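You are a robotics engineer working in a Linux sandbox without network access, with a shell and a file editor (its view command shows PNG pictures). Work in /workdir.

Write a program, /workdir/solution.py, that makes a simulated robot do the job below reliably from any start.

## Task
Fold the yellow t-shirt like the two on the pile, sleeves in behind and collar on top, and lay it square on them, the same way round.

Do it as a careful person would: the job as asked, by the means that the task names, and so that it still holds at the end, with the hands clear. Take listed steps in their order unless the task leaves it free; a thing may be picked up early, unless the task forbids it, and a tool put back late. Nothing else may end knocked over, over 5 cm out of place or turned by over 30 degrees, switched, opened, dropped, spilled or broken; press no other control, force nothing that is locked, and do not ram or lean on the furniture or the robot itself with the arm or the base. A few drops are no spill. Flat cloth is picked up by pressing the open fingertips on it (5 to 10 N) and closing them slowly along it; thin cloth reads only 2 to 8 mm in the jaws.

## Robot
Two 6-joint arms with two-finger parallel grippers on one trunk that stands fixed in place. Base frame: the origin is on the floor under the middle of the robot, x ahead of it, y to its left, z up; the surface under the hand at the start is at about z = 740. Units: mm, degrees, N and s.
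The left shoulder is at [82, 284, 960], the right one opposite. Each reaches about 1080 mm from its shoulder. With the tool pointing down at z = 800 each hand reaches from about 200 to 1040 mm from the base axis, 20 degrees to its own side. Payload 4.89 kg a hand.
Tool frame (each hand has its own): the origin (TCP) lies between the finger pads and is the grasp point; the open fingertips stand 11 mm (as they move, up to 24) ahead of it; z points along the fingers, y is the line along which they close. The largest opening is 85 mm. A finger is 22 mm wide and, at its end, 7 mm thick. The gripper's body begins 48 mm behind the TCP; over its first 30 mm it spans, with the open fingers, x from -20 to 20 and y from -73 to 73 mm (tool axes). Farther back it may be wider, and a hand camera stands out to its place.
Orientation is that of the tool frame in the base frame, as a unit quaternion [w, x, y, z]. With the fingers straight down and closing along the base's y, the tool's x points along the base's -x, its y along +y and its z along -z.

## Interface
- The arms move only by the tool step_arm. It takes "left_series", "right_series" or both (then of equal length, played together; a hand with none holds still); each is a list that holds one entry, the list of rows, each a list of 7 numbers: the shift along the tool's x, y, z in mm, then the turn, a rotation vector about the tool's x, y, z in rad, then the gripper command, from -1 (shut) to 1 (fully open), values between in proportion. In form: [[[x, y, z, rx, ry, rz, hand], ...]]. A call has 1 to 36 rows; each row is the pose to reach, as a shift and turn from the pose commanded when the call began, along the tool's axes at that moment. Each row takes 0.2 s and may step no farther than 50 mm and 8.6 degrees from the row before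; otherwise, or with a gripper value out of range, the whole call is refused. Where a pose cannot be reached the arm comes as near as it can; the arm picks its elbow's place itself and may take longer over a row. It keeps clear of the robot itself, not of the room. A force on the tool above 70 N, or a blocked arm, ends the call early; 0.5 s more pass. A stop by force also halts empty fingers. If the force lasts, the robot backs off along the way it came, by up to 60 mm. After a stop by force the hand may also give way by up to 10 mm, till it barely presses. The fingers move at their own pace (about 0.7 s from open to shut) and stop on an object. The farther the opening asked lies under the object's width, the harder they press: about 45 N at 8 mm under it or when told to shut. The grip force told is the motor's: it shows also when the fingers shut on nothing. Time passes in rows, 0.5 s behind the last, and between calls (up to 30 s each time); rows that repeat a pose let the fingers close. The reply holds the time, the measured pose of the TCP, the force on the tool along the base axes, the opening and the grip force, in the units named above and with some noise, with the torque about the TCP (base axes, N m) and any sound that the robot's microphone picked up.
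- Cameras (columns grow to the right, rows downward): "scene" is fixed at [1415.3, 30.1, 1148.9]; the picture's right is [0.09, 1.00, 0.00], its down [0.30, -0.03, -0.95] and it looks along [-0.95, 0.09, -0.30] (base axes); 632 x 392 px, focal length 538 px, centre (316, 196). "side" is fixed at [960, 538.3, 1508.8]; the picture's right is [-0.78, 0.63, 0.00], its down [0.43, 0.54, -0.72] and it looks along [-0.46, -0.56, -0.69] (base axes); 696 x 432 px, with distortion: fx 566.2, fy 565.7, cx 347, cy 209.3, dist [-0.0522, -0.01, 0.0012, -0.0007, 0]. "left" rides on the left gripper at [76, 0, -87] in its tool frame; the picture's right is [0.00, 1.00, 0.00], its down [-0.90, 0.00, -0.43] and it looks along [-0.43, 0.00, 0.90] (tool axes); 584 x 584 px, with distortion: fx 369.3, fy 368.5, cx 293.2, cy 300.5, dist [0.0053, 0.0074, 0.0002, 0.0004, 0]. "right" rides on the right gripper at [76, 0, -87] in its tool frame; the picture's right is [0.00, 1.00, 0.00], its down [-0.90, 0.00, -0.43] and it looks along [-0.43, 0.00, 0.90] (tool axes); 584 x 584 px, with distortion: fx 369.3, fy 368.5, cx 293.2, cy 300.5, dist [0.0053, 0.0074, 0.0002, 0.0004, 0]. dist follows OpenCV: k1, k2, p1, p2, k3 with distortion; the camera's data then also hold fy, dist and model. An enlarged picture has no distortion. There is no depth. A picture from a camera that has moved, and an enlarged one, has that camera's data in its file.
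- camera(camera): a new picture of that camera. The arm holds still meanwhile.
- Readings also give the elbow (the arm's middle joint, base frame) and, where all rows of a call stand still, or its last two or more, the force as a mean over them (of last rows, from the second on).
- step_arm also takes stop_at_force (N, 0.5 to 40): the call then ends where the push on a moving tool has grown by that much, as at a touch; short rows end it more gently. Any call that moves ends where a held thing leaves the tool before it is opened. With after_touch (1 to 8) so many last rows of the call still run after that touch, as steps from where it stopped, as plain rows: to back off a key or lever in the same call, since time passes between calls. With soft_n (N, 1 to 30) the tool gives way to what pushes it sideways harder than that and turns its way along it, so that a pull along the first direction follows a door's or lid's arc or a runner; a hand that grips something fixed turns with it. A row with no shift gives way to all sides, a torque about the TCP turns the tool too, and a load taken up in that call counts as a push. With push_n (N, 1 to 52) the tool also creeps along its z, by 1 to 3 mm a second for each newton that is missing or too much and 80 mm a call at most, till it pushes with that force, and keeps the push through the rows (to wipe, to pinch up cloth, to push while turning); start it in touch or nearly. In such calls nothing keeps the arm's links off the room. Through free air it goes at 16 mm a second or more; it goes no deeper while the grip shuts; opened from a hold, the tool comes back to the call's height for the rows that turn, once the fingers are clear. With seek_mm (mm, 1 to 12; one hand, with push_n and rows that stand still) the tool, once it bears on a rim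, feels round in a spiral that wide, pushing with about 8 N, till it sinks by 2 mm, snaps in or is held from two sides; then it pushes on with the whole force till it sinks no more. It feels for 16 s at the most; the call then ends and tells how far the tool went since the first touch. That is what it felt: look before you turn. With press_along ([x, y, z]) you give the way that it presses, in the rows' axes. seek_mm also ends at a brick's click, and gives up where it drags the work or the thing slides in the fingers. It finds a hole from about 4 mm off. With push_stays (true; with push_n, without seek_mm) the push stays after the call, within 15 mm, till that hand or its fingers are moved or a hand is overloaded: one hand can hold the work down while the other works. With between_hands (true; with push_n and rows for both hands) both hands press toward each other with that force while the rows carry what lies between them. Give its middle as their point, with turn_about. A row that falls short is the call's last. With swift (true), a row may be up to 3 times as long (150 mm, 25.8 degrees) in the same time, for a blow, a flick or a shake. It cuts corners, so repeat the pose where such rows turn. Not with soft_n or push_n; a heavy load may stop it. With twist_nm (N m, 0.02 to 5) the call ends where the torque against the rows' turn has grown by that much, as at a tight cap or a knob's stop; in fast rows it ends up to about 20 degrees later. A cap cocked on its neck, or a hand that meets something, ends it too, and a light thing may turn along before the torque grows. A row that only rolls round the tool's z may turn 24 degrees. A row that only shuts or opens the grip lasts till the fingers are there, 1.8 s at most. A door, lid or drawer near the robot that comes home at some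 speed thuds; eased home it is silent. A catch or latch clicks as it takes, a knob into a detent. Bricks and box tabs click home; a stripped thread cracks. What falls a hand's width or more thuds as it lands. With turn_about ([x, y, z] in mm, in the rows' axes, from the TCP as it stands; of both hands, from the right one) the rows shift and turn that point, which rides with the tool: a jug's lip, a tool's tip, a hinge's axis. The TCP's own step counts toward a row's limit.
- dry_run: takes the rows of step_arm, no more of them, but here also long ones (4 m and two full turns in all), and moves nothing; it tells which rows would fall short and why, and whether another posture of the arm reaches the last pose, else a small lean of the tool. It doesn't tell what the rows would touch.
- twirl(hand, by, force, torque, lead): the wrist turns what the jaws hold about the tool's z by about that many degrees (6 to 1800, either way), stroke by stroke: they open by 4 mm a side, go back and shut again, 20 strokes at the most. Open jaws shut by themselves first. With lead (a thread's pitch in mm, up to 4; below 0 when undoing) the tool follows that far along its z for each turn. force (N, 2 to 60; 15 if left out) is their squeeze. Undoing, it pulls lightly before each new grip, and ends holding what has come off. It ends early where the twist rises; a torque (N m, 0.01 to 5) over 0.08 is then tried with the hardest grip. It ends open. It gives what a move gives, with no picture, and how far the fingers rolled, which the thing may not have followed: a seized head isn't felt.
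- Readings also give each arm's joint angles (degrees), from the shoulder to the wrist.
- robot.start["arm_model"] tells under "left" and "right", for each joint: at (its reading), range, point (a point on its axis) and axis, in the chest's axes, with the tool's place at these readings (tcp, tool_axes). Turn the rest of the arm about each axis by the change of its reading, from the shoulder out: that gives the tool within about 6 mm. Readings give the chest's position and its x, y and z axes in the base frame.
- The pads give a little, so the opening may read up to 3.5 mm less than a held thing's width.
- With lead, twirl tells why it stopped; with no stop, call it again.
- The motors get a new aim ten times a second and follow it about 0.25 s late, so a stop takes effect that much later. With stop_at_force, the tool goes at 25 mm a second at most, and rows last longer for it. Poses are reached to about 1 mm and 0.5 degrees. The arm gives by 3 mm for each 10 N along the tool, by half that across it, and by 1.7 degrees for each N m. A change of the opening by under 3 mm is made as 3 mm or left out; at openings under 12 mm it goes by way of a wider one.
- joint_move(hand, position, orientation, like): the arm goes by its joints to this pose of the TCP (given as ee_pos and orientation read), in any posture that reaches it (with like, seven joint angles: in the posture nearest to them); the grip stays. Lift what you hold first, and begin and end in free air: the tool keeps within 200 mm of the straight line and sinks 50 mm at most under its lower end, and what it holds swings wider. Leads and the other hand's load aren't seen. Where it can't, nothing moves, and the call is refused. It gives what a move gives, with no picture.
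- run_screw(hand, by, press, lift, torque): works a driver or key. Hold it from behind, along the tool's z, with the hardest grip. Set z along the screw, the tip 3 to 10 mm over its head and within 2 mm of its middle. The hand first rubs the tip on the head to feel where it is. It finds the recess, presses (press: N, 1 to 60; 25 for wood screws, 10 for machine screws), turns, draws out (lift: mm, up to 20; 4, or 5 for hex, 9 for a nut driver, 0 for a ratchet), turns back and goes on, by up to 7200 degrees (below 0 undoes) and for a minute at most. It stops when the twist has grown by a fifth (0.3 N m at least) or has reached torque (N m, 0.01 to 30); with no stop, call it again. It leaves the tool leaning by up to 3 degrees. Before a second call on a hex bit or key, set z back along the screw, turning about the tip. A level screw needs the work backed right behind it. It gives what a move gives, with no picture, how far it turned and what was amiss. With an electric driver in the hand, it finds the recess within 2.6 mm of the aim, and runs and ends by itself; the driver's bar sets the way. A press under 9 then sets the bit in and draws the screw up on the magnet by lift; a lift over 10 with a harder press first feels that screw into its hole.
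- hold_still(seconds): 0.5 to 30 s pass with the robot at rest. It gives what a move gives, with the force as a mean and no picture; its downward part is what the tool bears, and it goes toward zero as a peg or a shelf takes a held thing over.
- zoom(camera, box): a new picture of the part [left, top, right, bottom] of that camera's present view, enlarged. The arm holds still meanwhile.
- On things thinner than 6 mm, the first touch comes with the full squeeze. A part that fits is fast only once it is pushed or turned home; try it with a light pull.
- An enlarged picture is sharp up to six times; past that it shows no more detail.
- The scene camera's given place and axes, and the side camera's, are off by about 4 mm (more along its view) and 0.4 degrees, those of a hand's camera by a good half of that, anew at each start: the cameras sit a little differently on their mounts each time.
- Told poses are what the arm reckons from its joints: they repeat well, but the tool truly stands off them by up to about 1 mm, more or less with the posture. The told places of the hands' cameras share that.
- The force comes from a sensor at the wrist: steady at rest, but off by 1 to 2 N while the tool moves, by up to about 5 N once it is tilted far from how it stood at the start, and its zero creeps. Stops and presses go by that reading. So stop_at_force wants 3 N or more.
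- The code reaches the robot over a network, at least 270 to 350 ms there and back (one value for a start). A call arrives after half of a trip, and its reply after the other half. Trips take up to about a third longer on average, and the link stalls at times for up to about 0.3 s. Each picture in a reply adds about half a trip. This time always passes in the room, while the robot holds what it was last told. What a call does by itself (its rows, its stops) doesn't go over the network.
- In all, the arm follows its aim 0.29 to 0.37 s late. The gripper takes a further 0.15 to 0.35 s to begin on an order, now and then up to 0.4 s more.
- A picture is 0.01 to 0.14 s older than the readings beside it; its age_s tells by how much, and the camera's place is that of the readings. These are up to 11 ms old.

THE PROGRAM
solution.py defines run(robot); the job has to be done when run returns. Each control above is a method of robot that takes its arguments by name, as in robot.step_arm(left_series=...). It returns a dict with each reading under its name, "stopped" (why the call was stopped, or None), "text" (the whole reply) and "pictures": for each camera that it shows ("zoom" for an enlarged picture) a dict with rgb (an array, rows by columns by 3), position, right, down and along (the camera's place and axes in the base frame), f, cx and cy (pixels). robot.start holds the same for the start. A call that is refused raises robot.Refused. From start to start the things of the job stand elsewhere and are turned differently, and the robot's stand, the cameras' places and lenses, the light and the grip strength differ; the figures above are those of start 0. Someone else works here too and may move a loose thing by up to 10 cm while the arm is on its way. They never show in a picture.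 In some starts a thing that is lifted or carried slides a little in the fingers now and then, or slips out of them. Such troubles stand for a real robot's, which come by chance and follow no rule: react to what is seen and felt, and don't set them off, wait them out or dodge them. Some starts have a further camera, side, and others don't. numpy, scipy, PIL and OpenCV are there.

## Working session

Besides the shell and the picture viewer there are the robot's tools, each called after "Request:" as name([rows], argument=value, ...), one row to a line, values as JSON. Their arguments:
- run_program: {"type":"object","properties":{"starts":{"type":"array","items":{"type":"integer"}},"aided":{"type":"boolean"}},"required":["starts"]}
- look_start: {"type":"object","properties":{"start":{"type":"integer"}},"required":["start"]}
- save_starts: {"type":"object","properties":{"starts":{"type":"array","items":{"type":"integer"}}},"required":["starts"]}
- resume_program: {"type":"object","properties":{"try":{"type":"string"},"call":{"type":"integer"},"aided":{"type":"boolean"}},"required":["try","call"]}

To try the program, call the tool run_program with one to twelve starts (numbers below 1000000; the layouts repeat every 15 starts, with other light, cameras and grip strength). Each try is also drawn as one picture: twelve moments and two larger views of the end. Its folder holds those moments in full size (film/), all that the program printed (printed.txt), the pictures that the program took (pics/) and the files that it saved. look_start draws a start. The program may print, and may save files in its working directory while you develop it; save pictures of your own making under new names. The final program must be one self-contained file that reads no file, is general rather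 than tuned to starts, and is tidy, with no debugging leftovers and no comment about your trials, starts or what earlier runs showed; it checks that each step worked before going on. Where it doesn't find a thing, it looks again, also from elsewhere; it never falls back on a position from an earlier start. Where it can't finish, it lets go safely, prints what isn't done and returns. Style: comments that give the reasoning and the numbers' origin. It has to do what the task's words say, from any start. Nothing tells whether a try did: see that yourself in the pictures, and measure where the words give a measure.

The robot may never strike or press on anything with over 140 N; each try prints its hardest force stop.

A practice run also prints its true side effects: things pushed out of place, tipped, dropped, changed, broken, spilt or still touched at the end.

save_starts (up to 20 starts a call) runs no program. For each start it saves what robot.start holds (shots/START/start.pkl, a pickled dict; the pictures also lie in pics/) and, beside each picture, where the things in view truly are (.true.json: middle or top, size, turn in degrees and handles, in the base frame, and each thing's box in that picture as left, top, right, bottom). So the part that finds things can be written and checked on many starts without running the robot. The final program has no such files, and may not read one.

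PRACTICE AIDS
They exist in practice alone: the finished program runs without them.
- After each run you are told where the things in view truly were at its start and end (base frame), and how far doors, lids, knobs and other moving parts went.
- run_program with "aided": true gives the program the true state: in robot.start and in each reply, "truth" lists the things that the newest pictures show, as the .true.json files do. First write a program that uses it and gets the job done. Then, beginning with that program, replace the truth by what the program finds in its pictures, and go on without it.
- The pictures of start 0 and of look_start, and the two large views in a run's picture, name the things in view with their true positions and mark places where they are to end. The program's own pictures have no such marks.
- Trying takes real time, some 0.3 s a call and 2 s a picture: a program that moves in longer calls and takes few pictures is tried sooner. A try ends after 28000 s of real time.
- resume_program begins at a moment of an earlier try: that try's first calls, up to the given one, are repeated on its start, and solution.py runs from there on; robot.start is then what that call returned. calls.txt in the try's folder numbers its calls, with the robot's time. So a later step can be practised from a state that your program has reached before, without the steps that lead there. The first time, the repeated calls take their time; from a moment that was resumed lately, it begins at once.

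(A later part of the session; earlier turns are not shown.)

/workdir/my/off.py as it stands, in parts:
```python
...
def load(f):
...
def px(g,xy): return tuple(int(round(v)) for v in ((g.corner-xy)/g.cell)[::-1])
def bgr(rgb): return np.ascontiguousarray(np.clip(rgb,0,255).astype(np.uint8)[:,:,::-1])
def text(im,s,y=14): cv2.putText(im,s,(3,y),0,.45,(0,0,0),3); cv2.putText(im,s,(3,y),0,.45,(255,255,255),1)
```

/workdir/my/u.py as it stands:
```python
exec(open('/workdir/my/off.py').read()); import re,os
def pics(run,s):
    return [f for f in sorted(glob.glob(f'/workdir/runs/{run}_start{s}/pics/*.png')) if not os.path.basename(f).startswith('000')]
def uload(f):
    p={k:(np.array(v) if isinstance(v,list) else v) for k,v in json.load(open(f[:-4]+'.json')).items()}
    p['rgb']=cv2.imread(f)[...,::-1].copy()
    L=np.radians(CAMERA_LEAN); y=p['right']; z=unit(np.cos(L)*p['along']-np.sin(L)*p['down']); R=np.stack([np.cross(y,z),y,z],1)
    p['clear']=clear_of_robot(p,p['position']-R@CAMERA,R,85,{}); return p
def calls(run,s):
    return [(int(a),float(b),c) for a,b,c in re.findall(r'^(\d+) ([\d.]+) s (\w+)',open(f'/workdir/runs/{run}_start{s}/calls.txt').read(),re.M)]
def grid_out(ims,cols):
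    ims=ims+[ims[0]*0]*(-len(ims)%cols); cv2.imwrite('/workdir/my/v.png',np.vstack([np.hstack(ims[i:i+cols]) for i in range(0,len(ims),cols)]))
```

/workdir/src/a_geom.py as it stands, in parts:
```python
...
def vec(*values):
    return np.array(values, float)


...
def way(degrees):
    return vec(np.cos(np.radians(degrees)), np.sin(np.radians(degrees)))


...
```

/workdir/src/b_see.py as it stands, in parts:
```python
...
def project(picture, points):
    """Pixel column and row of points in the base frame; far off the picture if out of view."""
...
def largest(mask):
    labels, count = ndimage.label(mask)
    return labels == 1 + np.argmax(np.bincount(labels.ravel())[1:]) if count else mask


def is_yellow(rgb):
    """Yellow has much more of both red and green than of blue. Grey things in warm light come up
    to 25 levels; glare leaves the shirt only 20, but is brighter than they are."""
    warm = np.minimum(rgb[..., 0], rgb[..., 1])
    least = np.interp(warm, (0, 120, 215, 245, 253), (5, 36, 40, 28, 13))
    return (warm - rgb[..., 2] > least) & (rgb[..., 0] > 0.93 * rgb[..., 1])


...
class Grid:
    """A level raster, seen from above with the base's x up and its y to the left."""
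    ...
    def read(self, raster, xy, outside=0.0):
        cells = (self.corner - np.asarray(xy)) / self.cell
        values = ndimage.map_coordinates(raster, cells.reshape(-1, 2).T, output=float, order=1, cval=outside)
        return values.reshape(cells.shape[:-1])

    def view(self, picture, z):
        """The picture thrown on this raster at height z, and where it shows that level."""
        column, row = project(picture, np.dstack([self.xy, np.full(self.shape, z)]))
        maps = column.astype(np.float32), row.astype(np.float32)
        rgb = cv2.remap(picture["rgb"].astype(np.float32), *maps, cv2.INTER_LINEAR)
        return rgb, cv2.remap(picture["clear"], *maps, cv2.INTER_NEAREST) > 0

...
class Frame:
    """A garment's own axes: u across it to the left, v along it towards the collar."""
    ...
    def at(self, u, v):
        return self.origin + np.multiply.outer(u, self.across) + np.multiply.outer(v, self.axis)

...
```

```bash
cd /workdir; cat my/seq.sh; my/seq.sh 024 135 137 138 139 140 142 143 144 145 147 148 149 2>&1 | cut -c1-420; grep -h "^fault" runs/024_*/log.txt | cut -c1-200; cat my/u2.py | head -20
```

```text
#!/bin/bash
# compact event sequence: seq.sh RUN starts
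for s in ${2//,/ }; do echo -n "== $s: "; grep "^plan_lay.*(\|^is_flat\|^is_face_up\|^drag\|^OPENED\|^MISHAP\|^GIVEUP\|^push_pile\|^fold_\|^stack\|^fault\|Error" /workdir/runs/$1_start$s/log.txt | sed 's/np.float64//g; s/plan_lay \(.\) \([0-9]*\) \[[^]]*\] (\[\([-0-9]*\).0, \([-0-9]*\).0\], \([-0-9]*\),.*/\1\2(\3,\4,\5)/; s/is_flat \(.\)[a-z]* \S* \S* \S* \([0-9]*\).*/f\1\2/; s/is_face_up \(.\)[a-z]* \([-0-9]*\).*/u\1\2/; s/OPENED \([0-9]*\) t \([0-9]*\).*/\n   OPEN[\1]@\2/; s/MISHAP \(stopped in row [0-9]* (.[a-z]* hand): \)\?\(.\{1,22\}\).*/!\2!/; s/^fault (\(.\{1,45\}\).*/FAULT \1/; s/push_pile /P/; s/\.0\b//g' | uniq | tr '\n' ' ' | sed 's/   OPEN/\n   OPEN/g'; echo; done
== 135: E20(350,-360,170) !a pose is out of reach! E20(340,-200,190) fF291 uN-168 H20(680,100,50) fT421 uF-127 fold_sides [566.3, -58.3] -125.5 178 436.8 fold_hem [511.6, -130.9] -125.4 177 234.1 stack FAULT (0.6279646400977658), "its edges are off the  
fault (np.float64(0.6279646400977658), "its edges are off the pile's") [-86.5, 95.7, -102.0, 109.6] -4.6 177.0 209.9 TRUE corners [[-83, -98], [-86, 93], [97, 99], [98, -96]] neck [3.0, 60.0] top 58.0
fault (np.float64(0.4277609183708046), 'it is not the size of the others') [-91.4, 102.5, -106.1, 112.8] -0.5 189.0 218.9 TRUE corners [[88, -103], [-98, -98], [-85, 106], [97, 97]] neck [-1.0, 91.0] 
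fault (np.float64(0.48), 'its collar is off the middle') [-83.8, 97.9, -109.6, 110.9] 20.6 178.5 216.2 TRUE corners [[84, -95], [-92, -108], [-83, 106], [82, 94]] neck [-13.0, 93.0] top 38.0 pile [879
fault (np.float64(0.6187860168705658), "its edges are off the pile's") [-82.2, 108.8, -106.2, 119.2] -3.4 177.0 222.3 TRUE corners [[-88, -106], [-87, 85], [78, 104], [97, -92]] neck [-9.0, 97.0] top 
fault (np.float64(1.9563636363636363), 'it is creased') [-89.2, 104.1, -107.7, 116.0] -26.4 177.0 216.5 TRUE corners [[-85, -102], [-82, 98], [81, 113], [99, -96]] neck [-7.0, 81.0] top 40.0 pile [778
fault (np.float64(2.0290909090909093), 'it is creased') [-101.4, 108.3, -92.8, 136.0] -23.6 192.0 216.0 TRUE corners [[-87, -94], [-116, 82], [61, 127], [94, -70]] neck [-18.0, 108.0] top 48.0 pile [7
fault (np.float64(1.3309090909090908), 'it is creased') [-94.4, 100.0, -107.1, 106.9] 14.7 185.5 216.0 TRUE corners [[83, -104], [-109, -96], [-99, 104], [89, 92]] neck [-11.0, 88.0] top 38.0 pile [89
fault (np.float64(0.5119951629180213), "its edges are off the pile's") [-89.1, 94.9, -110.7, 107.5] -31.1 181.0 217.3 TRUE corners [[-91, -99], [-88, 97], [86, 97], [84, -92]] neck [-4.0, 101.0] top 3
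fault (np.float64(0.9059440211350511), 'it is not the size of the others') [-110.4, 100.5, -103.2, 118.0] 32.6 194.5 209.6 TRUE corners [[82, -105], [-111, -71], [-85, 115], [104, 79]] neck [-16.0, 69
fault (np.float64(0.64), 'its collar is off the middle') [-91.0, 99.2, -107.6, 116.1] 15.5 181.5 220.3 TRUE corners [[99, -99], [-81, -107], [-82, 93], [88, 96]] neck [-18.0, 97.0] top 37.0 pile [777.
"""last picture of each start, top-down at pile height"""
exec(open('/workdir/my/u.py').read())
run=sys.argv[1]; ims=[]
for s in sys.argv[2].split(','):
    s,_,k=s.partition(':'); p=uload(pics(run,s)[int(k or -1)]); g=Grid(p['position'][:2],500,4.); rgb,seen=g.view(p,795.)
    m=largest(is_yellow(rgb)&seen); c=g.xy[m].mean(0); g=Grid(c,170,0.75); im=bgr(g.view(p,795.)[0].astype('u1'))[:450,:450].copy(); text(im,s+' '+k); ims.append(im)
grid_out(ims,int(sys.argv[3]))
```

```bash
cd /workdir; my/seq.sh 024 135,137,138,139,140,142,143,144,145,147,148,149 2>&1 | sed 's/fold_sides \[[^]]*\] \S*/FS/g; s/fold_hem \[[^]]*\] \S*/FH/g' | cut -c1-600; cat my/d17.py; cat my/d25.py
```

```text
== 135: E20(350,-360,170) !a pose is out of reach! E20(340,-200,190) fF291 uN-168 H20(680,100,50) fT421 uF-127 FS 178 436.8 FH 177 234.1 stack FAULT (0.6279646400977658), "its edges are off the  
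== 137: E20(290,-300,170) fF272 uN171 H20(620,-80,40) fT423 uF-139 FS 192 444.4 FH 189 226.7 P[40, 0] P[12, 159] stack P[-32, -148] FAULT (0.4277609183708046), 'it is not the size of  
== 138: E20(330,-400,180) fF283 uN-178 H20(760,-200,40) fT420 uF-139 FS 181.5 441.6 FH 180.5 233.1 P[19, 7] P[-84, 244] stack P[79, -238] FAULT (0.48), 'its collar is off the middle') [-83. 
== 139: E20(350,-400,170) fF274 uN167 H20(740,-220,40) fT413 uF-139 FS 182.5 432.1 FH 176.5 233.6 P[20, 1] P[-3, 340] stack P[-7, -337] FAULT (0.6187860168705658), "its edges are off the  
== 140: E20(320,-360,180) fF271 uN179 H20(640,30,45) fT424 uF-133 FS 181 442.2 FH 179.5 224.3 P[10, 125] stack P[-17, -112] FAULT (1.9563636363636363), 'it is creased') [-89.2 drag E20(280,-200,170) E10(310,-310,190) E20(280,-200,170) !the force on the tool ! E10(310,-310,190) !the force on the tool ! 
== 142: E20(300,-10,180) E10(600,80,15) E20(360,-240,180) fF160 uN2 H20(610,-240,-45) E20(300,-10,180) !the force on the tool ! !a pinch missed the clo! E20(300,-10,180) !the force on the tool ! E20(300,-10,180) !the force on the tool ! E20(300,-10,180) fF318 uN-173 H20(610,-240,-45) 
== 143: E20(660,-200,30) !the held thing left th! E20(320,-400,180) !the controller broke t! E20(410,-240,150) !the force on the tool ! !a pinch missed the clo! E20(320,-400,180) fF305 uN-173 H20(680,-170,45) fT415 uF-133 FS 184 431.5 FH 185.5 229.6 P[34, 301] stack P[-41, -290] FAULT (2.0290909090909093), 'it is creased') [-101. drag E20(330,-410,180) 
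== 144: E20(360,-420,180) fF277 uN178 H20(740,-230,40) fT420 uF-137 FS 194 437.1 FH 191.5 230.3 P[19, 5] P[-59, 292] stack P[56, -288] FAULT (1.3309090909090908), 'it is creased') [-94.4 drag E0(360,-420,180) E20(360,-420,180) E20(730,-230,40) !a pose is out of reach! !the held thing left th! E20(360,-420,180) 
== 145: E20(420,-150,210) fF276 uN-148 E20(420,-150,210) E20(280,-200,170) !the held thing left th! !a pinch missed the clo! E20(280,-200,170) !the held thing left th! !a pinch missed the clo! E20(420,-150,210) E20(280,-200,170) E20(420,-150,210) fF293 uN-151 E20(420,-150,210) 
== 147: E20(320,-350,180) fF267 uN-178 H20(680,-130,40) fT422 uF-137 FS 178 438.2 FH 179.5 233 P[24, 207] P[-15, 13] P[-63, 35] stack P[-24, -209] P[66, -16] P[54, -6] FAULT (0.5119951629180213), "its edges are off the  
== 148: E20(330,-250,190) fF273 uN-172 H20(630,-240,-40) fT422 uF141 !a pinch missed the clo! FS 191 439.6 FH 192.5 237.2 stack FAULT (0.9059440211350511), 'it is not the size of  
== 149: E20(310,-190,170) fF249 uN173 H20(660,10,40) fT415 uF-139 FS 181 435.9 FH 181.5 233.9 stack FAULT (0.64), 'its collar is off the middle') [-91. 
"""per start: strip before hem fold, package, result; rectified at same scale"""
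exec(open('/workdir/my/off.py').read()); import re,ast
run,starts=sys.argv[1],sys.argv[2].split(','); k=float(sys.argv[3]); cols=int(sys.argv[4]); ims=[]
def rect(p,F,z,v0,v1,W=135,flip=1):
    u,v=np.meshgrid(np.arange(W,-W,-1/k)*flip,np.arange(v1,v0,-1/k)); xy=F.origin+u[...,None]*F.across+v[...,None]*F.axis; c,r=project(p,np.dstack([xy,np.full(u.shape,z)]))
    im=cv2.remap(bgr(p['rgb']),c.astype('f4'),r.astype('f4'),cv2.INTER_CUBIC); g=im.astype('f4'); return np.clip(g+1.2*(g-cv2.GaussianBlur(g,(0,0),6*k))-25,0,255).astype('u1')
for s in starts:
    d=f'/workdir/runs/{run}_start{s}/'; last=None; col={}; pile=None
    for l in open(d+'log.txt'):
        if l.startswith('pic'): last=l.split()[1]
        m=re.match(r'(fold_sides|fold_hem|see_pile|survey) (\[.*?\]) (\S+)',l)
        if m:
            F=Frame(ast.literal_eval(m[2]),way(float(m[3])))
            if m[1]=='fold_sides': col[0]=rect(load(d+last+'.pkl')[0],F,748.,-235,235)
            elif m[1]=='fold_hem': col[1]=rect(load(d+last+'.pkl')[0],F,755.,-135,135)
            else: pile=F
        if l.startswith('fault'): col[2]=rect(load(d+last+'.pkl')[0],pile,800.,-135,135,flip=-1)
    if len(col)==3:
        im=np.vstack([col[i] for i in range(3)]); text(im,s); ims.append(im)
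ims+=[ims[0]*0]*(-len(ims)%cols); cv2.imwrite('/workdir/my/v.png',np.vstack([np.hstack(ims[i:i+cols]) for i in range(0,len(ims),cols)]))
"""top-down views in fixed base window: d25.py RUN start regex cols size cx cy half"""
exec(open('/workdir/my/off.py').read()); import re
run,starts,rx,cols,size=sys.argv[1],sys.argv[2].split(','),sys.argv[3],int(sys.argv[4]),int(sys.argv[5]); c=vec(*map(float,sys.argv[6:8])); half=float(sys.argv[8]); ims=[]
for s in starts:
    for f in sorted(glob.glob(f'/workdir/runs/{run}_start{s}/p*.pkl')):
        n=f.split('/')[-1][:-4]
        if not re.search(rx,n): continue
        p,t,_=load(f); g=Grid(c,half,2*half/size); im=bgr(g.view(p,742.)[0].astype('u1'))[:size,:size].copy()
        for k in range(-1200,1300,100):
            for j in range(0,1300,100): cv2.circle(im,px(g,vec(j,k)),1 if k%500 or j%500 else 3,(0,0,0),-1)
        for r in(927,1030): cv2.circle(im,px(g,vec(60,420)),int(r/g.cell),(255,0,0),1)
        text(im,s+' '+n); ims.append(im)
ims+=[ims[0]*0]*(-len(ims)%cols); cv2.imwrite('/workdir/my/v.png',np.vstack([np.hstack(ims[i:i+cols]) for i in range(0,len(ims),cols)]))
```

```bash
cd /workdir; python3 my/d17.py 024 135,137,138,139,140,143,144,147,148,149 0.68 10
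```

```text
(no output)
```

View /workdir/my/v.png

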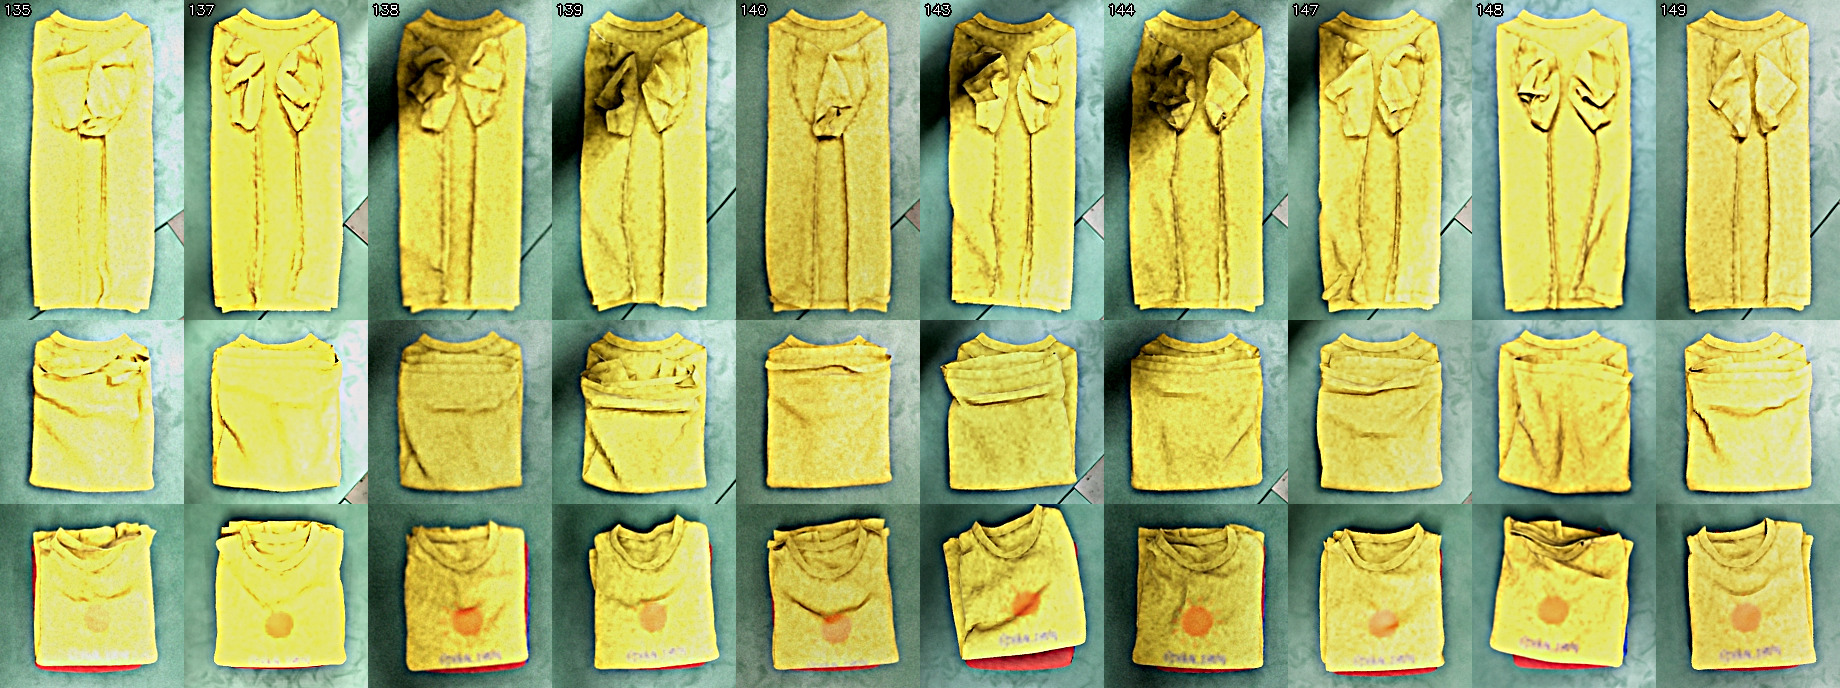

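```bash
cd /workdir; grep -h "MISHAP" runs/024_*/log.txt | cut -c1-170 | sort | uniq -c | sort -rn | head -20; sed -n 1,400p runs/024_start142/log.txt | grep -n -B6 -m1 "MISHAP" | cut -c1-260; python3 my/d25.py 024 142 '_o' 7 260 560 50 420; ls runs/024_start142/*.pkl | sed 's#.*/##; s/.pkl//' | tr '\n' ' '
```

```text
      5 MISHAP a pinch missed the cloth
      2 MISHAP a pose is out of reach
      1 MISHAP the controller broke the call off; the robot may have moved
      1 MISHAP stopped in row 34 (right hand): the force on the tool passed its limit at 70 N (the readings are from after the stop); the commanded pose is now the measured one
      1 MISHAP stopped in row 31 (right hand): the force on the tool passed its limit at 70 N (the readings are from after the stop); the commanded pose is now the measured one
      1 MISHAP stopped in row 29 (left hand): the force on the tool passed its limit at 70 N (the readings are from after the stop); the commanded pose is now the measured one
      1 MISHAP stopped in row 25 (right hand): the force on the tool passed its limit at 70 N (the readings are from after the stop); the commanded pose is now the measured one
      1 MISHAP stopped in row 22 (right hand): the force on the tool passed its limit at 70 N (the readings are from after the stop); the commanded pose is now the measured one
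      1 MISHAP stopped in row 22 (left hand): the force on the tool passed its limit at 70 N (the readings are from after the stop); the commanded pose is now the measured one
      1 MISHAP stopped in row 20 (right hand): the held thing left the tool; the commanded pose is now the measured one
      1 MISHAP stopped in row 18 (right hand): the held thing left the tool; the commanded pose is now the measured one
      1 MISHAP stopped in row 10 (right hand): the held thing left the tool; the commanded pose is now the measured one
      1 MISHAP stopped in row 1 (right hand): the held thing left the tool; the commanded pose is now the measured one
112-t=374.9 #146 real=2 | l3 [369, 123, 1081] F=[0.1, 0.2, 0.1] w=85.2 | r3 [560, -339, 1144] F=[-0.9, -0.4, 0.6] w=28.4 
113-t=376.7 #147 real=2 | l4 [369, 122, 1080] F=[0.2, 0.2, 0.6] w=85.2 | r4 [420, -459, 1144] F=[-0.3, -0.8, 0.4] w=28.4 
114-t=378.9 #148 real=2 | l6 [369, -151, 1080] F=[-0.5, -0.2, 0.3] w=85.2 
115-pic p26_o #150 {'own_corners': [[391.0, -203.0, 744.0], [423.0, -161.0, 758.0], [410.0, 157.0, 741.0], [484.0, 69.0, 750.0]], 'neck': [282.0, 172.0, 748.0], 'top_z': 781.0, 'lies_open': 0.48}
116-plan_lay E 20 [783.9, 61.9] ([300.0, -10.0], 180, (0, 0))
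117-t=388.9 #151 real=40 | l34 [294, 194, 764] F=[0.6, -0.5, 1.0] w=17.2 | r34 [456, -137, 768] F=[-0.1, 0.0, 4.7] w=10.9 stopped in row 29 (left hand): the force on the tool passed its limit at 70 N (the reading
118:MISHAP stopped in row 29 (left hand): the force on the tool passed its limit at 70 N (the readings are from after the stop); the commanded pose is now the measured one
p01_s p02_s p03_s p04_s p05_s p06_s p07_o p08_o p09_o p10_o p11_o p12_o p13_o p14_o p15_o p16_o p17_o p18_o p19_o p20_o p21_o p22_o p23_o p24_o p25_o p26_o p27_o p28_o p29_o p30_o p31_o p32_o p33_o p34_o p35_o p36_o p37_o p38_o p39_o 
```

View /workdir/my/v.png

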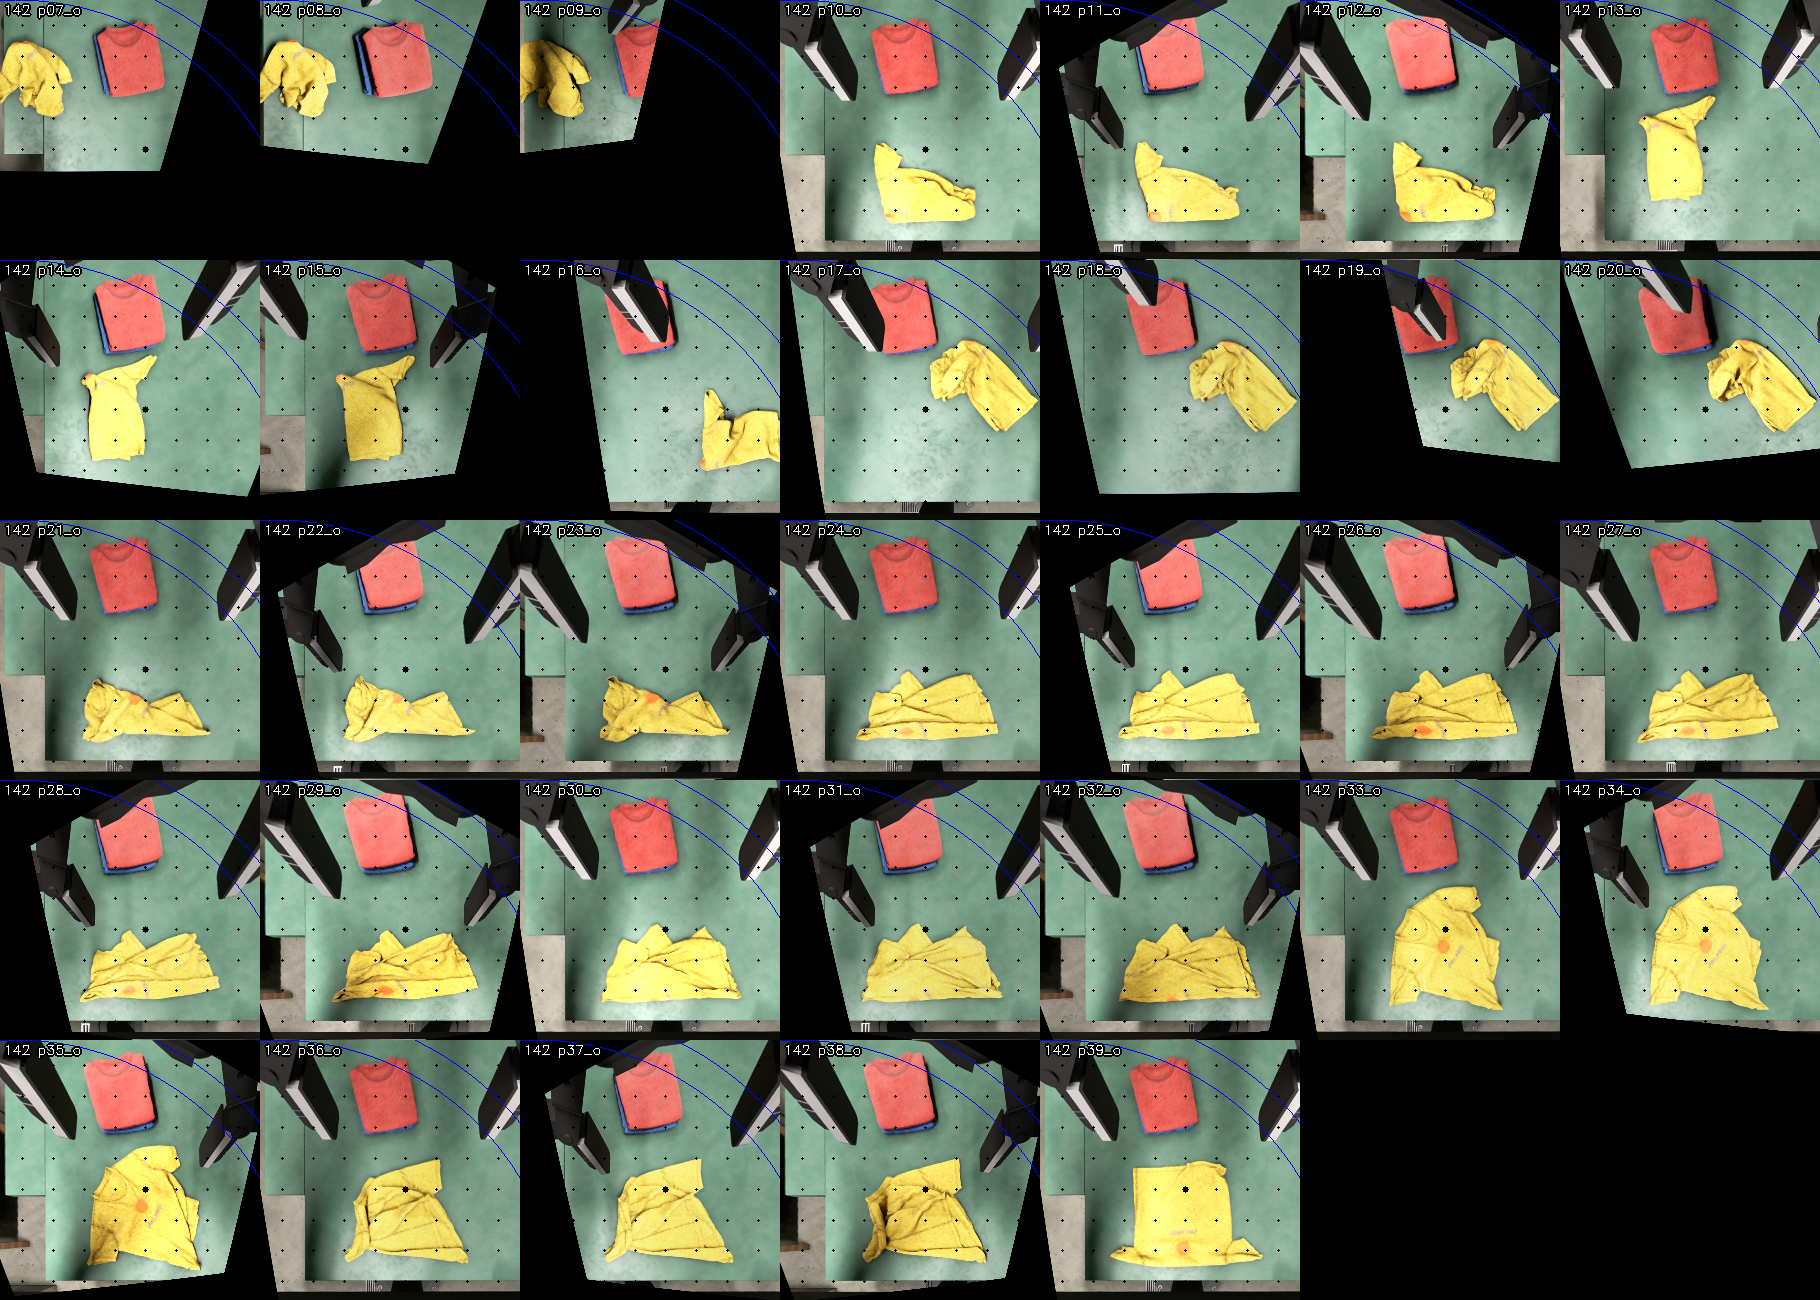

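```bash
cd /workdir; cat > my/d30.py <<'E'
"""first view of each open-out round, with the grips taken"""
exec(open('/workdir/my/off.py').read()); import re
run=sys.argv[1]; ims=[]; size=200
for s in sys.argv[2].split(','):
    d=f'/workdir/runs/{run}_start{s}/'; L=open(d+'log.txt').read().split('\n'); new=True
    for i,l in enumerate(L):
        if l.startswith('pic') and new and l.split()[1].endswith('_o'):
            p=load(d+l.split()[1]+'.pkl')[0]; g=Grid(p['position'][:2],600,5.); rgb,seen=g.view(p,745.); c=g.xy[largest(is_yellow(rgb)&seen)].mean(0)
            g=Grid(c,290,580/size); im=bgr(g.view(p,745.)[0].astype('u1'))[:size,:size].copy(); text(im,s+' '+l.split()[1]); ims.append(im); new=False
        if l.startswith(('plan_lay','drag')) and (l.startswith('drag') or '(' in l):
            new=True
            if ims and l.startswith('plan_lay'):
                cv2.putText(ims[-1],l.split()[1],(3,size-5),0,0.6,(0,0,255),2)
                for h,x,y in re.findall(r'\| ([lr])\d+ \[(-?\d+), (-?\d+)',next(k for k in L[i:]+['t='] if k.startswith('t='))): cv2.circle(ims[-1],px(g,vec(float(x),float(y))),5,(255,0,0) if h=='l' else (0,0,255),2)
    ims+=[ims[0]*0]*(-len(ims)%9)
cv2.imwrite('/workdir/my/v.png',np.vstack([np.hstack(ims[i:i+9]) for i in range(0,len(ims),9)]))
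E
python3 my/d30.py 024 145,140,144,143,135; grep "^t=\|^plan_lay\|MISH\|^is_" runs/024_start145/log.txt | grep -v "^t=" | cut -c1-110 | head -20
```

```text
plan_lay E 20 [764.5, -283.6] ([420.0, -150.0], 210, (0, 0))
is_flat False 1.9 307.0 96.6 276.0
is_face_up None -148.0
is_face_up None -148.0
plan_lay E 20 [764.5, -283.6] ([420.0, -150.0], 210, (0, 0))
plan_lay E 20 [764.5, -283.6] ([420.0, -150.0], 210, (0, 0))
plan_lay E 20 [764.5, -283.6] ([280.0, -200.0], 170, (180, 0))
MISHAP stopped in row 18 (right hand): the held thing left the tool; the commanded pose is now the measured on
MISHAP a pinch missed the cloth
plan_lay E 20 [764.5, -283.6] ([280.0, -200.0], 170, (0, 0))
plan_lay E 20 [764.5, -283.6] ([280.0, -200.0], 170, (180, 0))
MISHAP stopped in row 20 (right hand): the held thing left the tool; the commanded pose is now the measured on
MISHAP a pinch missed the cloth
plan_lay E 20 [764.5, -283.6] ([420.0, -150.0], 210, (0, 0))
plan_lay E 20 [764.5, -283.6] ([280.0, -200.0], 170, (180, 0))
plan_lay E 20 [764.5, -283.6] ([420.0, -150.0], 210, (0, 0))
plan_lay E 20 [764.5, -283.6] ([420.0, -150.0], 210, (0, 0))
is_flat False 1.1 306.4 102.2 293.0
is_face_up None -151.4
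is_face_up None -151.4
```

View /workdir/my/v.png

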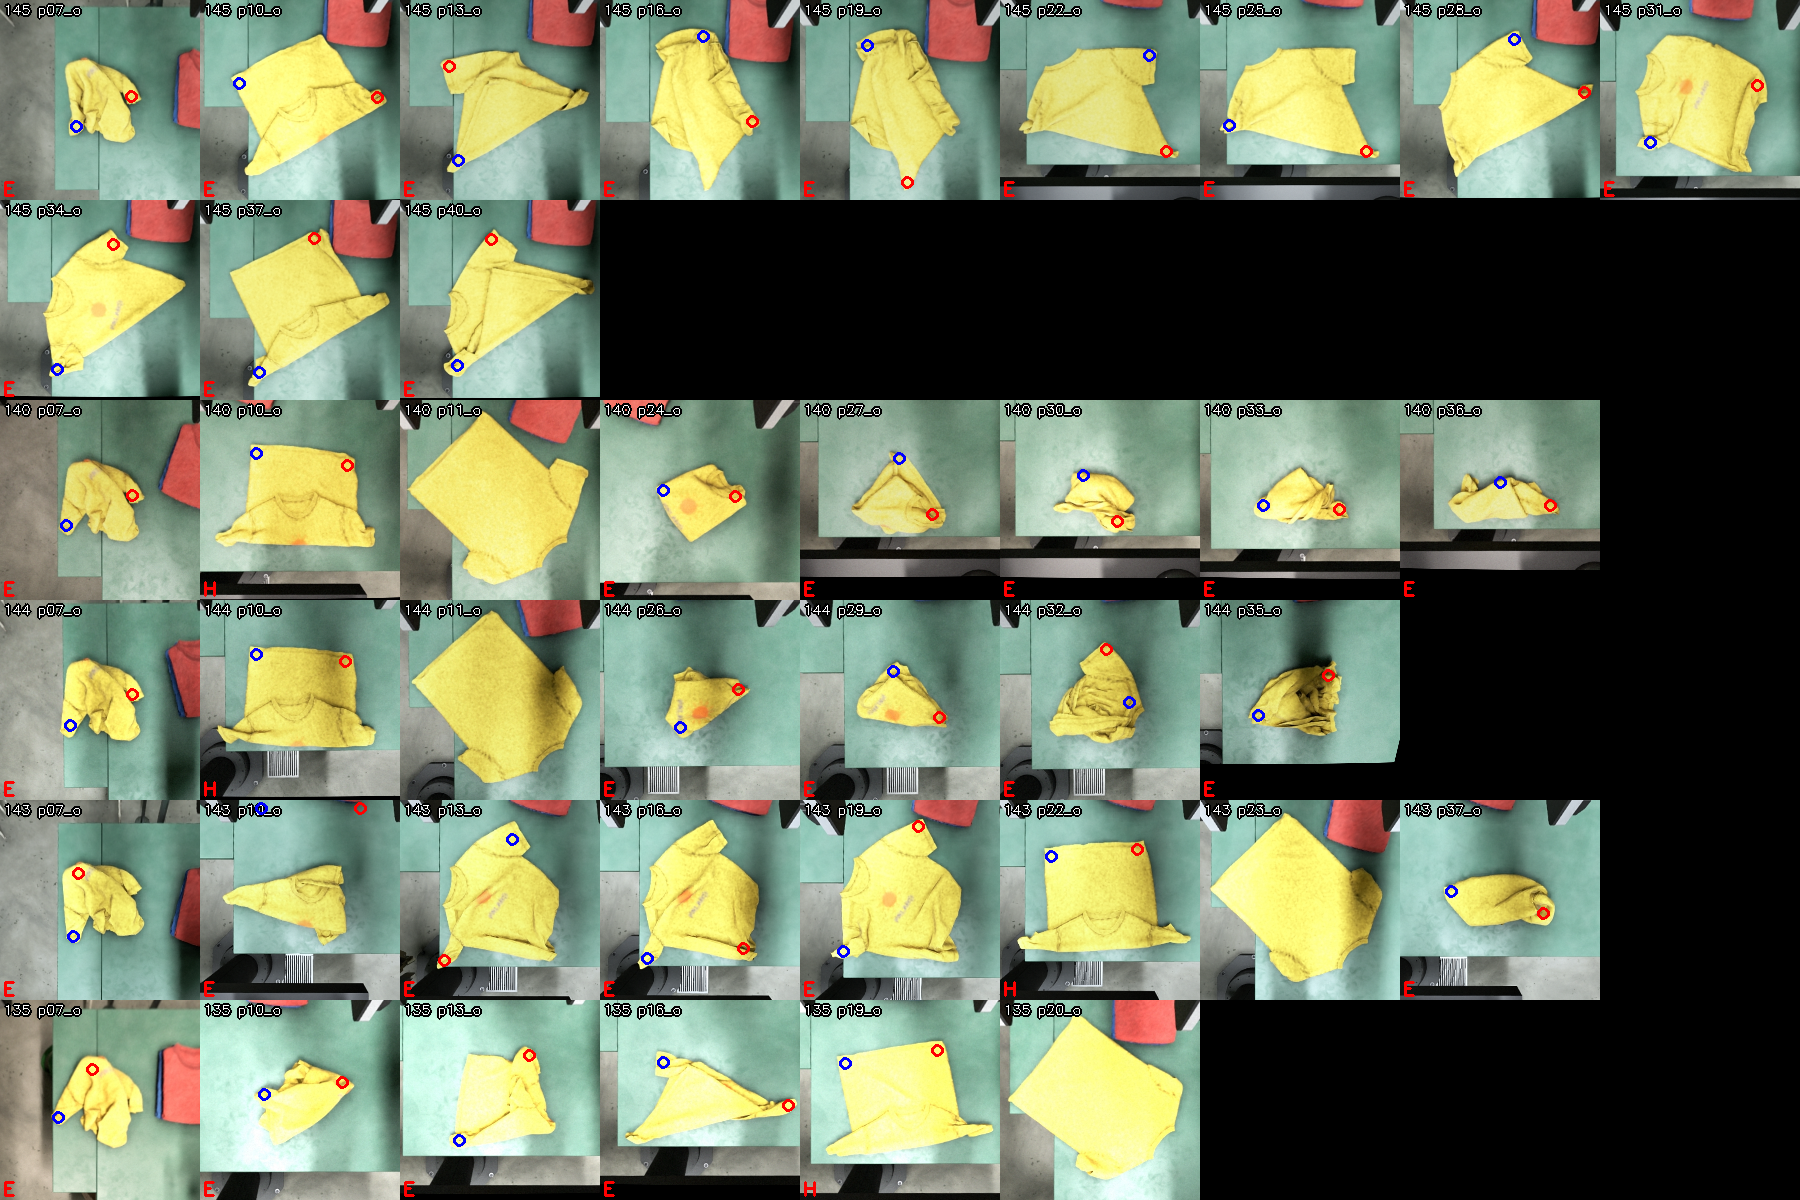

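```bash
cd /workdir; cat > my/d31.py <<'E'
exec(open('/workdir/my/off.py').read()); import re,ast
run=sys.argv[1]; ims=[]; k=1.5
def rect(p,F,z):
    u,v=np.meshgrid(np.arange(125,-125,-1/k),np.arange(140,-125,-1/k)); c,r=project(p,np.dstack([F.at(u,v),np.full(u.shape,z)]))
    rgb=cv2.remap(p['rgb'].astype('f4'),c.astype('f4'),r.astype('f4'),cv2.INTER_CUBIC); m=is_yellow(rgb); l=rgb[...,0]+rgb[...,1]; md=np.median(l[m])
    return bgr(np.clip(rgb*np.clip((1+1.8*(l/md-1))/(l/md+1e-6),0.2,1.3)[...,None]**m[...,None]*(400/md),0,255))
for s in sys.argv[2].split(','):
    d=f'/workdir/runs/{run}_start{s}/'
    for l in open(d+'log.txt'):
        if l.startswith('pic'): last=l.split()[1]
        m=re.match(r'(see_pile|survey) (\[.*?\]) (\S+)',l)
        if m: pile=Frame(ast.literal_eval(m[2]),way(float(m[3])))
        if l.startswith('fault'): im=rect(load(d+last+'.pkl')[0],pile,805.); text(im,s+' '+' '.join(re.findall(r'neck.*top \S+',l))); ims.append(im); break
grid_out(ims,5)
E
python3 my/d31.py 024 135,148,140,137,144,143,138,139,147,149; tail -14 runs/024_start148/log.txt | cut -c1-150; tail -12 runs/024_start148/calls.txt | cut -c1-60; cat my/res.py | cut -c1-200 | head -30
```

```text
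t=248.0 #109 real=4 | l8 [470, -69, 1155] F=[0.5, 0.6, -1.2] w=85.1 
pic p18_st #111 {'own_corners': [[387.0, 4.0, 757.0], [335.0, -31.0, 746.0], [382.0, -97.0, 764.0], [453.0, -37.0, 754.0]], 'neck': [325.0, -3.0, 742.
t=262.4 #112 real=148 | l31 [425, 14, 770] F=[-5.1, 2.9, 26.5] w=17.1 | r31 [340, -91, 770] F=[-4.9, 4.3, 31.3] w=7.6 
t=271.0 #113 real=159 | l35 [837, 181, 897] F=[-0.2, 0.6, -0.5] w=34.4 | r35 [892, 47, 899] F=[0.2, -0.3, 0.0] w=33.9 
t=275.2 #114 real=5 | l15 [837, 181, 897] F=[-0.3, 0.9, -0.6] w=34.4 | r15 [420, -220, 1144] F=[0.3, 1.0, 0.3] w=33.9 
t=277.7 #115 real=3 | l8 [729, 97, 1165] F=[0.2, 0.6, -0.5] w=85.1 
pic p19_back #117 {'own_corners': [[807.0, 130.0, 791.0], [854.0, 93.0, 797.0], [790.0, 29.0, 790.0], [728.0, 96.0, 799.0]], 'neck': [818.0, 76.0, 810
see_stack [749.2, 59.0] 26.6 TRUE corners [[82, -105], [-111, -71], [-85, 115], [104, 79]] neck [-16.0, 69.0] top 53.0 pile [749.0, 60.0] -64.0
stack
return_pile
t=280.6 #118 real=2 | l1 [728, 98, 1167] F=[0.0, 0.5, -0.4] w=85.1 
pic p20_back #120 {'own_corners': [[807.0, 130.0, 791.0], [854.0, 93.0, 797.0], [790.0, 29.0, 790.0], [728.0, 96.0, 799.0]], 'neck': [818.0, 76.0, 810
see_stack [749.2, 59.0] 26.6 TRUE corners [[82, -105], [-111, -71], [-85, 115], [104, 79]] neck [-16.0, 69.0] top 53.0 pile [749.0, 60.0] -64.0
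fault (np.float64(0.9059440211350511), 'it is not the size of the others') [-110.4, 100.5, -103.2, 118.0] 32.6 194.5 209.6 TRUE corners [[82, -105], [
109 248.0 s step_arm
110 249.2 s hold_still
111 249.5 s camera
112 262.4 s step_arm
113 271.0 s step_arm
114 275.2 s step_arm
115 277.7 s step_arm
116 279.0 s hold_still
117 279.3 s camera
118 280.6 s step_arm
119 281.9 s hold_still
120 282.1 s camera

# ======================= resume helpers
def resumed(robot,level,pile_at,top,shirt_at,limit=2000):
    r=robot.hold_still(seconds=0.5); st=dict(r); st['arm_model']=MODEL; st.setdefault('chest position',[-0.2,0.1,960.1])
    spy=Spy(robot,limit); spy.start=st; spy.t=r['t']; job=Job(spy); job.level=level; job.shirt_at=np.array(shirt_at,float); job.pile_at=np.array(pile_at,float)
    job.coarse = Grid(vec(600, -100), vec(460, 900), 20.0)
    job.low = {hand: job.lean_needed(hand, TABLE + 10) for hand in HANDS}; job.main='right'
    return spy,job
SH=[0]; CAMS={}
def shot(spy,p,half,tag,cam='scene'):
    if cam not in CAMS: CAMS[cam]=spy.r.camera(camera=cam)['pictures'][cam]
    c=CAMS[cam]; x,y=project(c,np.array(p,float)); h=half*c['f']/((p-c['position'])@c['along']); H,W=c['rgb'].shape[:2]
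    box=[int(np.clip(x-h,0,W-40)),int(np.clip(y-.6*h,0,H-30)),int(np.clip(x+h,40,W)),int(np.clip(y+.6*h,30,H))]
    try: z=spy.r.zoom(camera=cam,box=box)['pictures']['zoom']['rgb']
    except Exception as e: log('zoom',e); return
    SH[0]+=1; cv2.imwrite(f'z{SH[0]:02d}_{tag}.jpg',z[:,:,::-1])
def peek(job,tag,height=470,hands=None):
    TAG[0]=tag; p=job.hands.look(lift(job.shirt_at,job.level),height,hands=hands or job.by_reach(job.shirt_at))
    return Cloth(Grid(job.shirt_at,400,2.),[p],job.level+8)Traceback (most recent call last):
  File "/workdir/my/d31.py", line 14, in <module>
    grid_out(ims,5)
    ^^^^^^^^
NameError: name 'grid_out' is not defined
```

View /workdir/my/v.png

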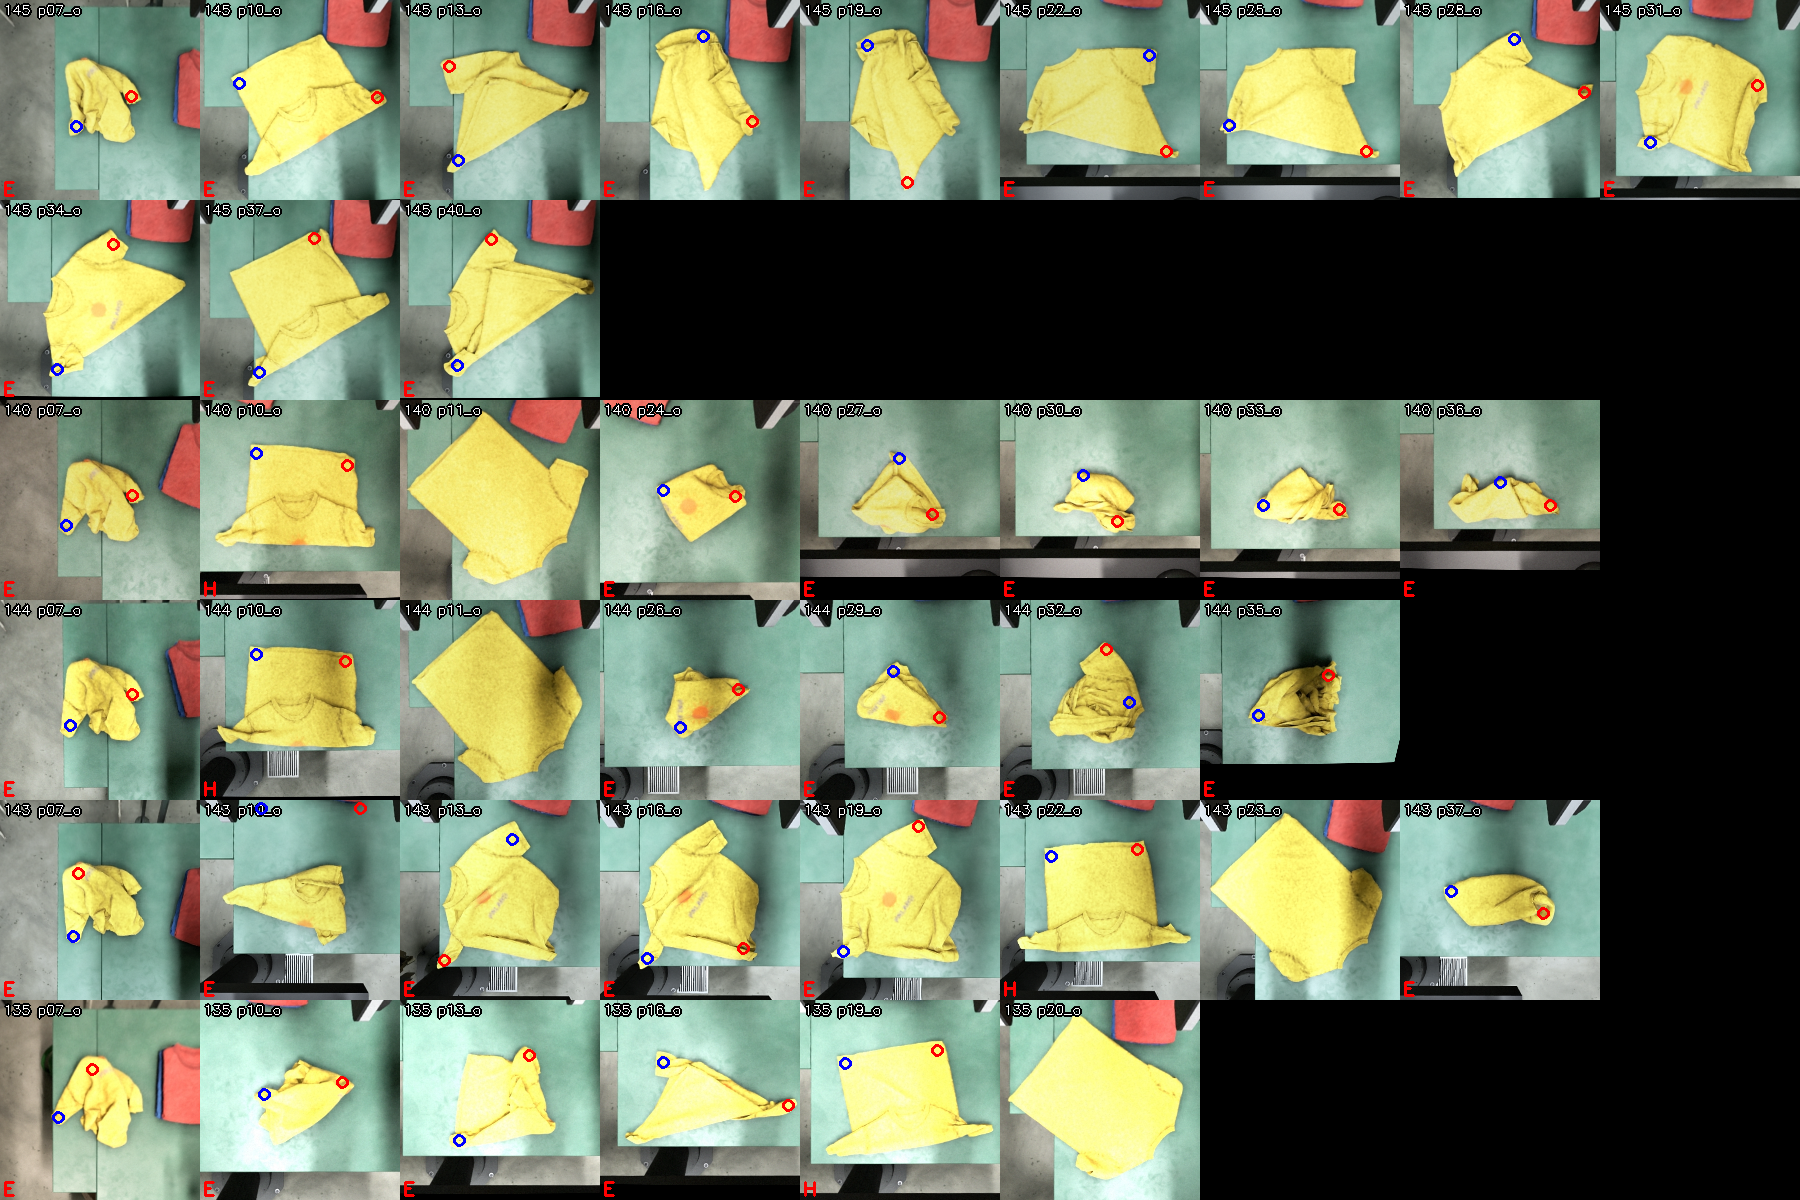

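```bash
cd /workdir; sed -i 's#^grid_out(ims,5)#ims+=[ims[0]*0]*(-len(ims)%5); cv2.imwrite("/workdir/my/v.png",np.vstack([np.hstack(ims[i:i+5]) for i in range(0,len(ims),5)]))#' my/d31.py; python3 my/d31.py 024 135,148,140,137,144,143,138,139,147,149 && echo ok; for s in 135 148 140 137 144 143 138 139 147 149; do echo $s $(grep -B7 -m1 "^see_stack" runs/024_start$s/log.txt | grep "^t=" | grep -m1 "w=[0-9.]* | r.*w=" | sed 's/real=[0-9]*//' | cut -c1-140); done
```

```text
ok
135 t=377.9 #151 | l33 [429, -126, 769] F=[-2.8, -1.7, 12.5] w=24.4 | r33 [548, -208, 766] F=[-2.3, -0.7, 9.6] w=31.2
148 t=262.4 #112 | l31 [425, 14, 770] F=[-5.1, 2.9, 26.5] w=17.1 | r31 [340, -91, 770] F=[-4.9, 4.3, 31.3] w=7.6
140 t=249.9 #105 | l32 [359, -150, 767] F=[-0.7, 1.1, 13.5] w=26.4 | r32 [463, -251, 765] F=[0.5, 2.5, 11.5] w=28.4
137 t=270.5 #114 | l32 [373, -213, 769] F=[-3.3, -0.2, 14.0] w=22.1 | r32 [471, -317, 766] F=[-1.9, -1.8, 13.4] w=25.2
144 t=300.9 #116 | l32 [483, -357, 772] F=[-3.6, -3.6, 18.3] w=9.7 | r32 [583, -465, 766] F=[-3.1, -0.2, 12.3] w=24.3
143 t=471.9 #166 | l32 [430, -296, 770] F=[-2.6, -2.7, 16.7] w=6.4 | r32 [528, -402, 771] F=[-4.1, -2.6, 24.2] w=8.0
138 t=293.1 #116 | l31 [467, -373, 773] F=[0.4, -1.7, 14.0] w=8.1 | r31 [560, -486, 771] F=[-5.5, -2.0, 24.3] w=8.1
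139 t=282.6 #110 | l31 [465, -366, 772] F=[-1.7, 1.6, 17.0] w=9.5 | r31 [558, -477, 766] F=[-3.7, 0.0, 12.6] w=25.1
147 t=316.7 #123 | l31 [401, -282, 771] F=[-3.4, -3.0, 18.9] w=11.9 | r31 [496, -392, 767] F=[-4.0, -2.0, 15.1] w=20.9
149 t=223.4 #98 | l31 [360, -142, 764] F=[-0.6, -0.7, 10.6] w=28.1 | r31 [451, -257, 766] F=[-1.7, 0.1, 14.0] w=27.0
```

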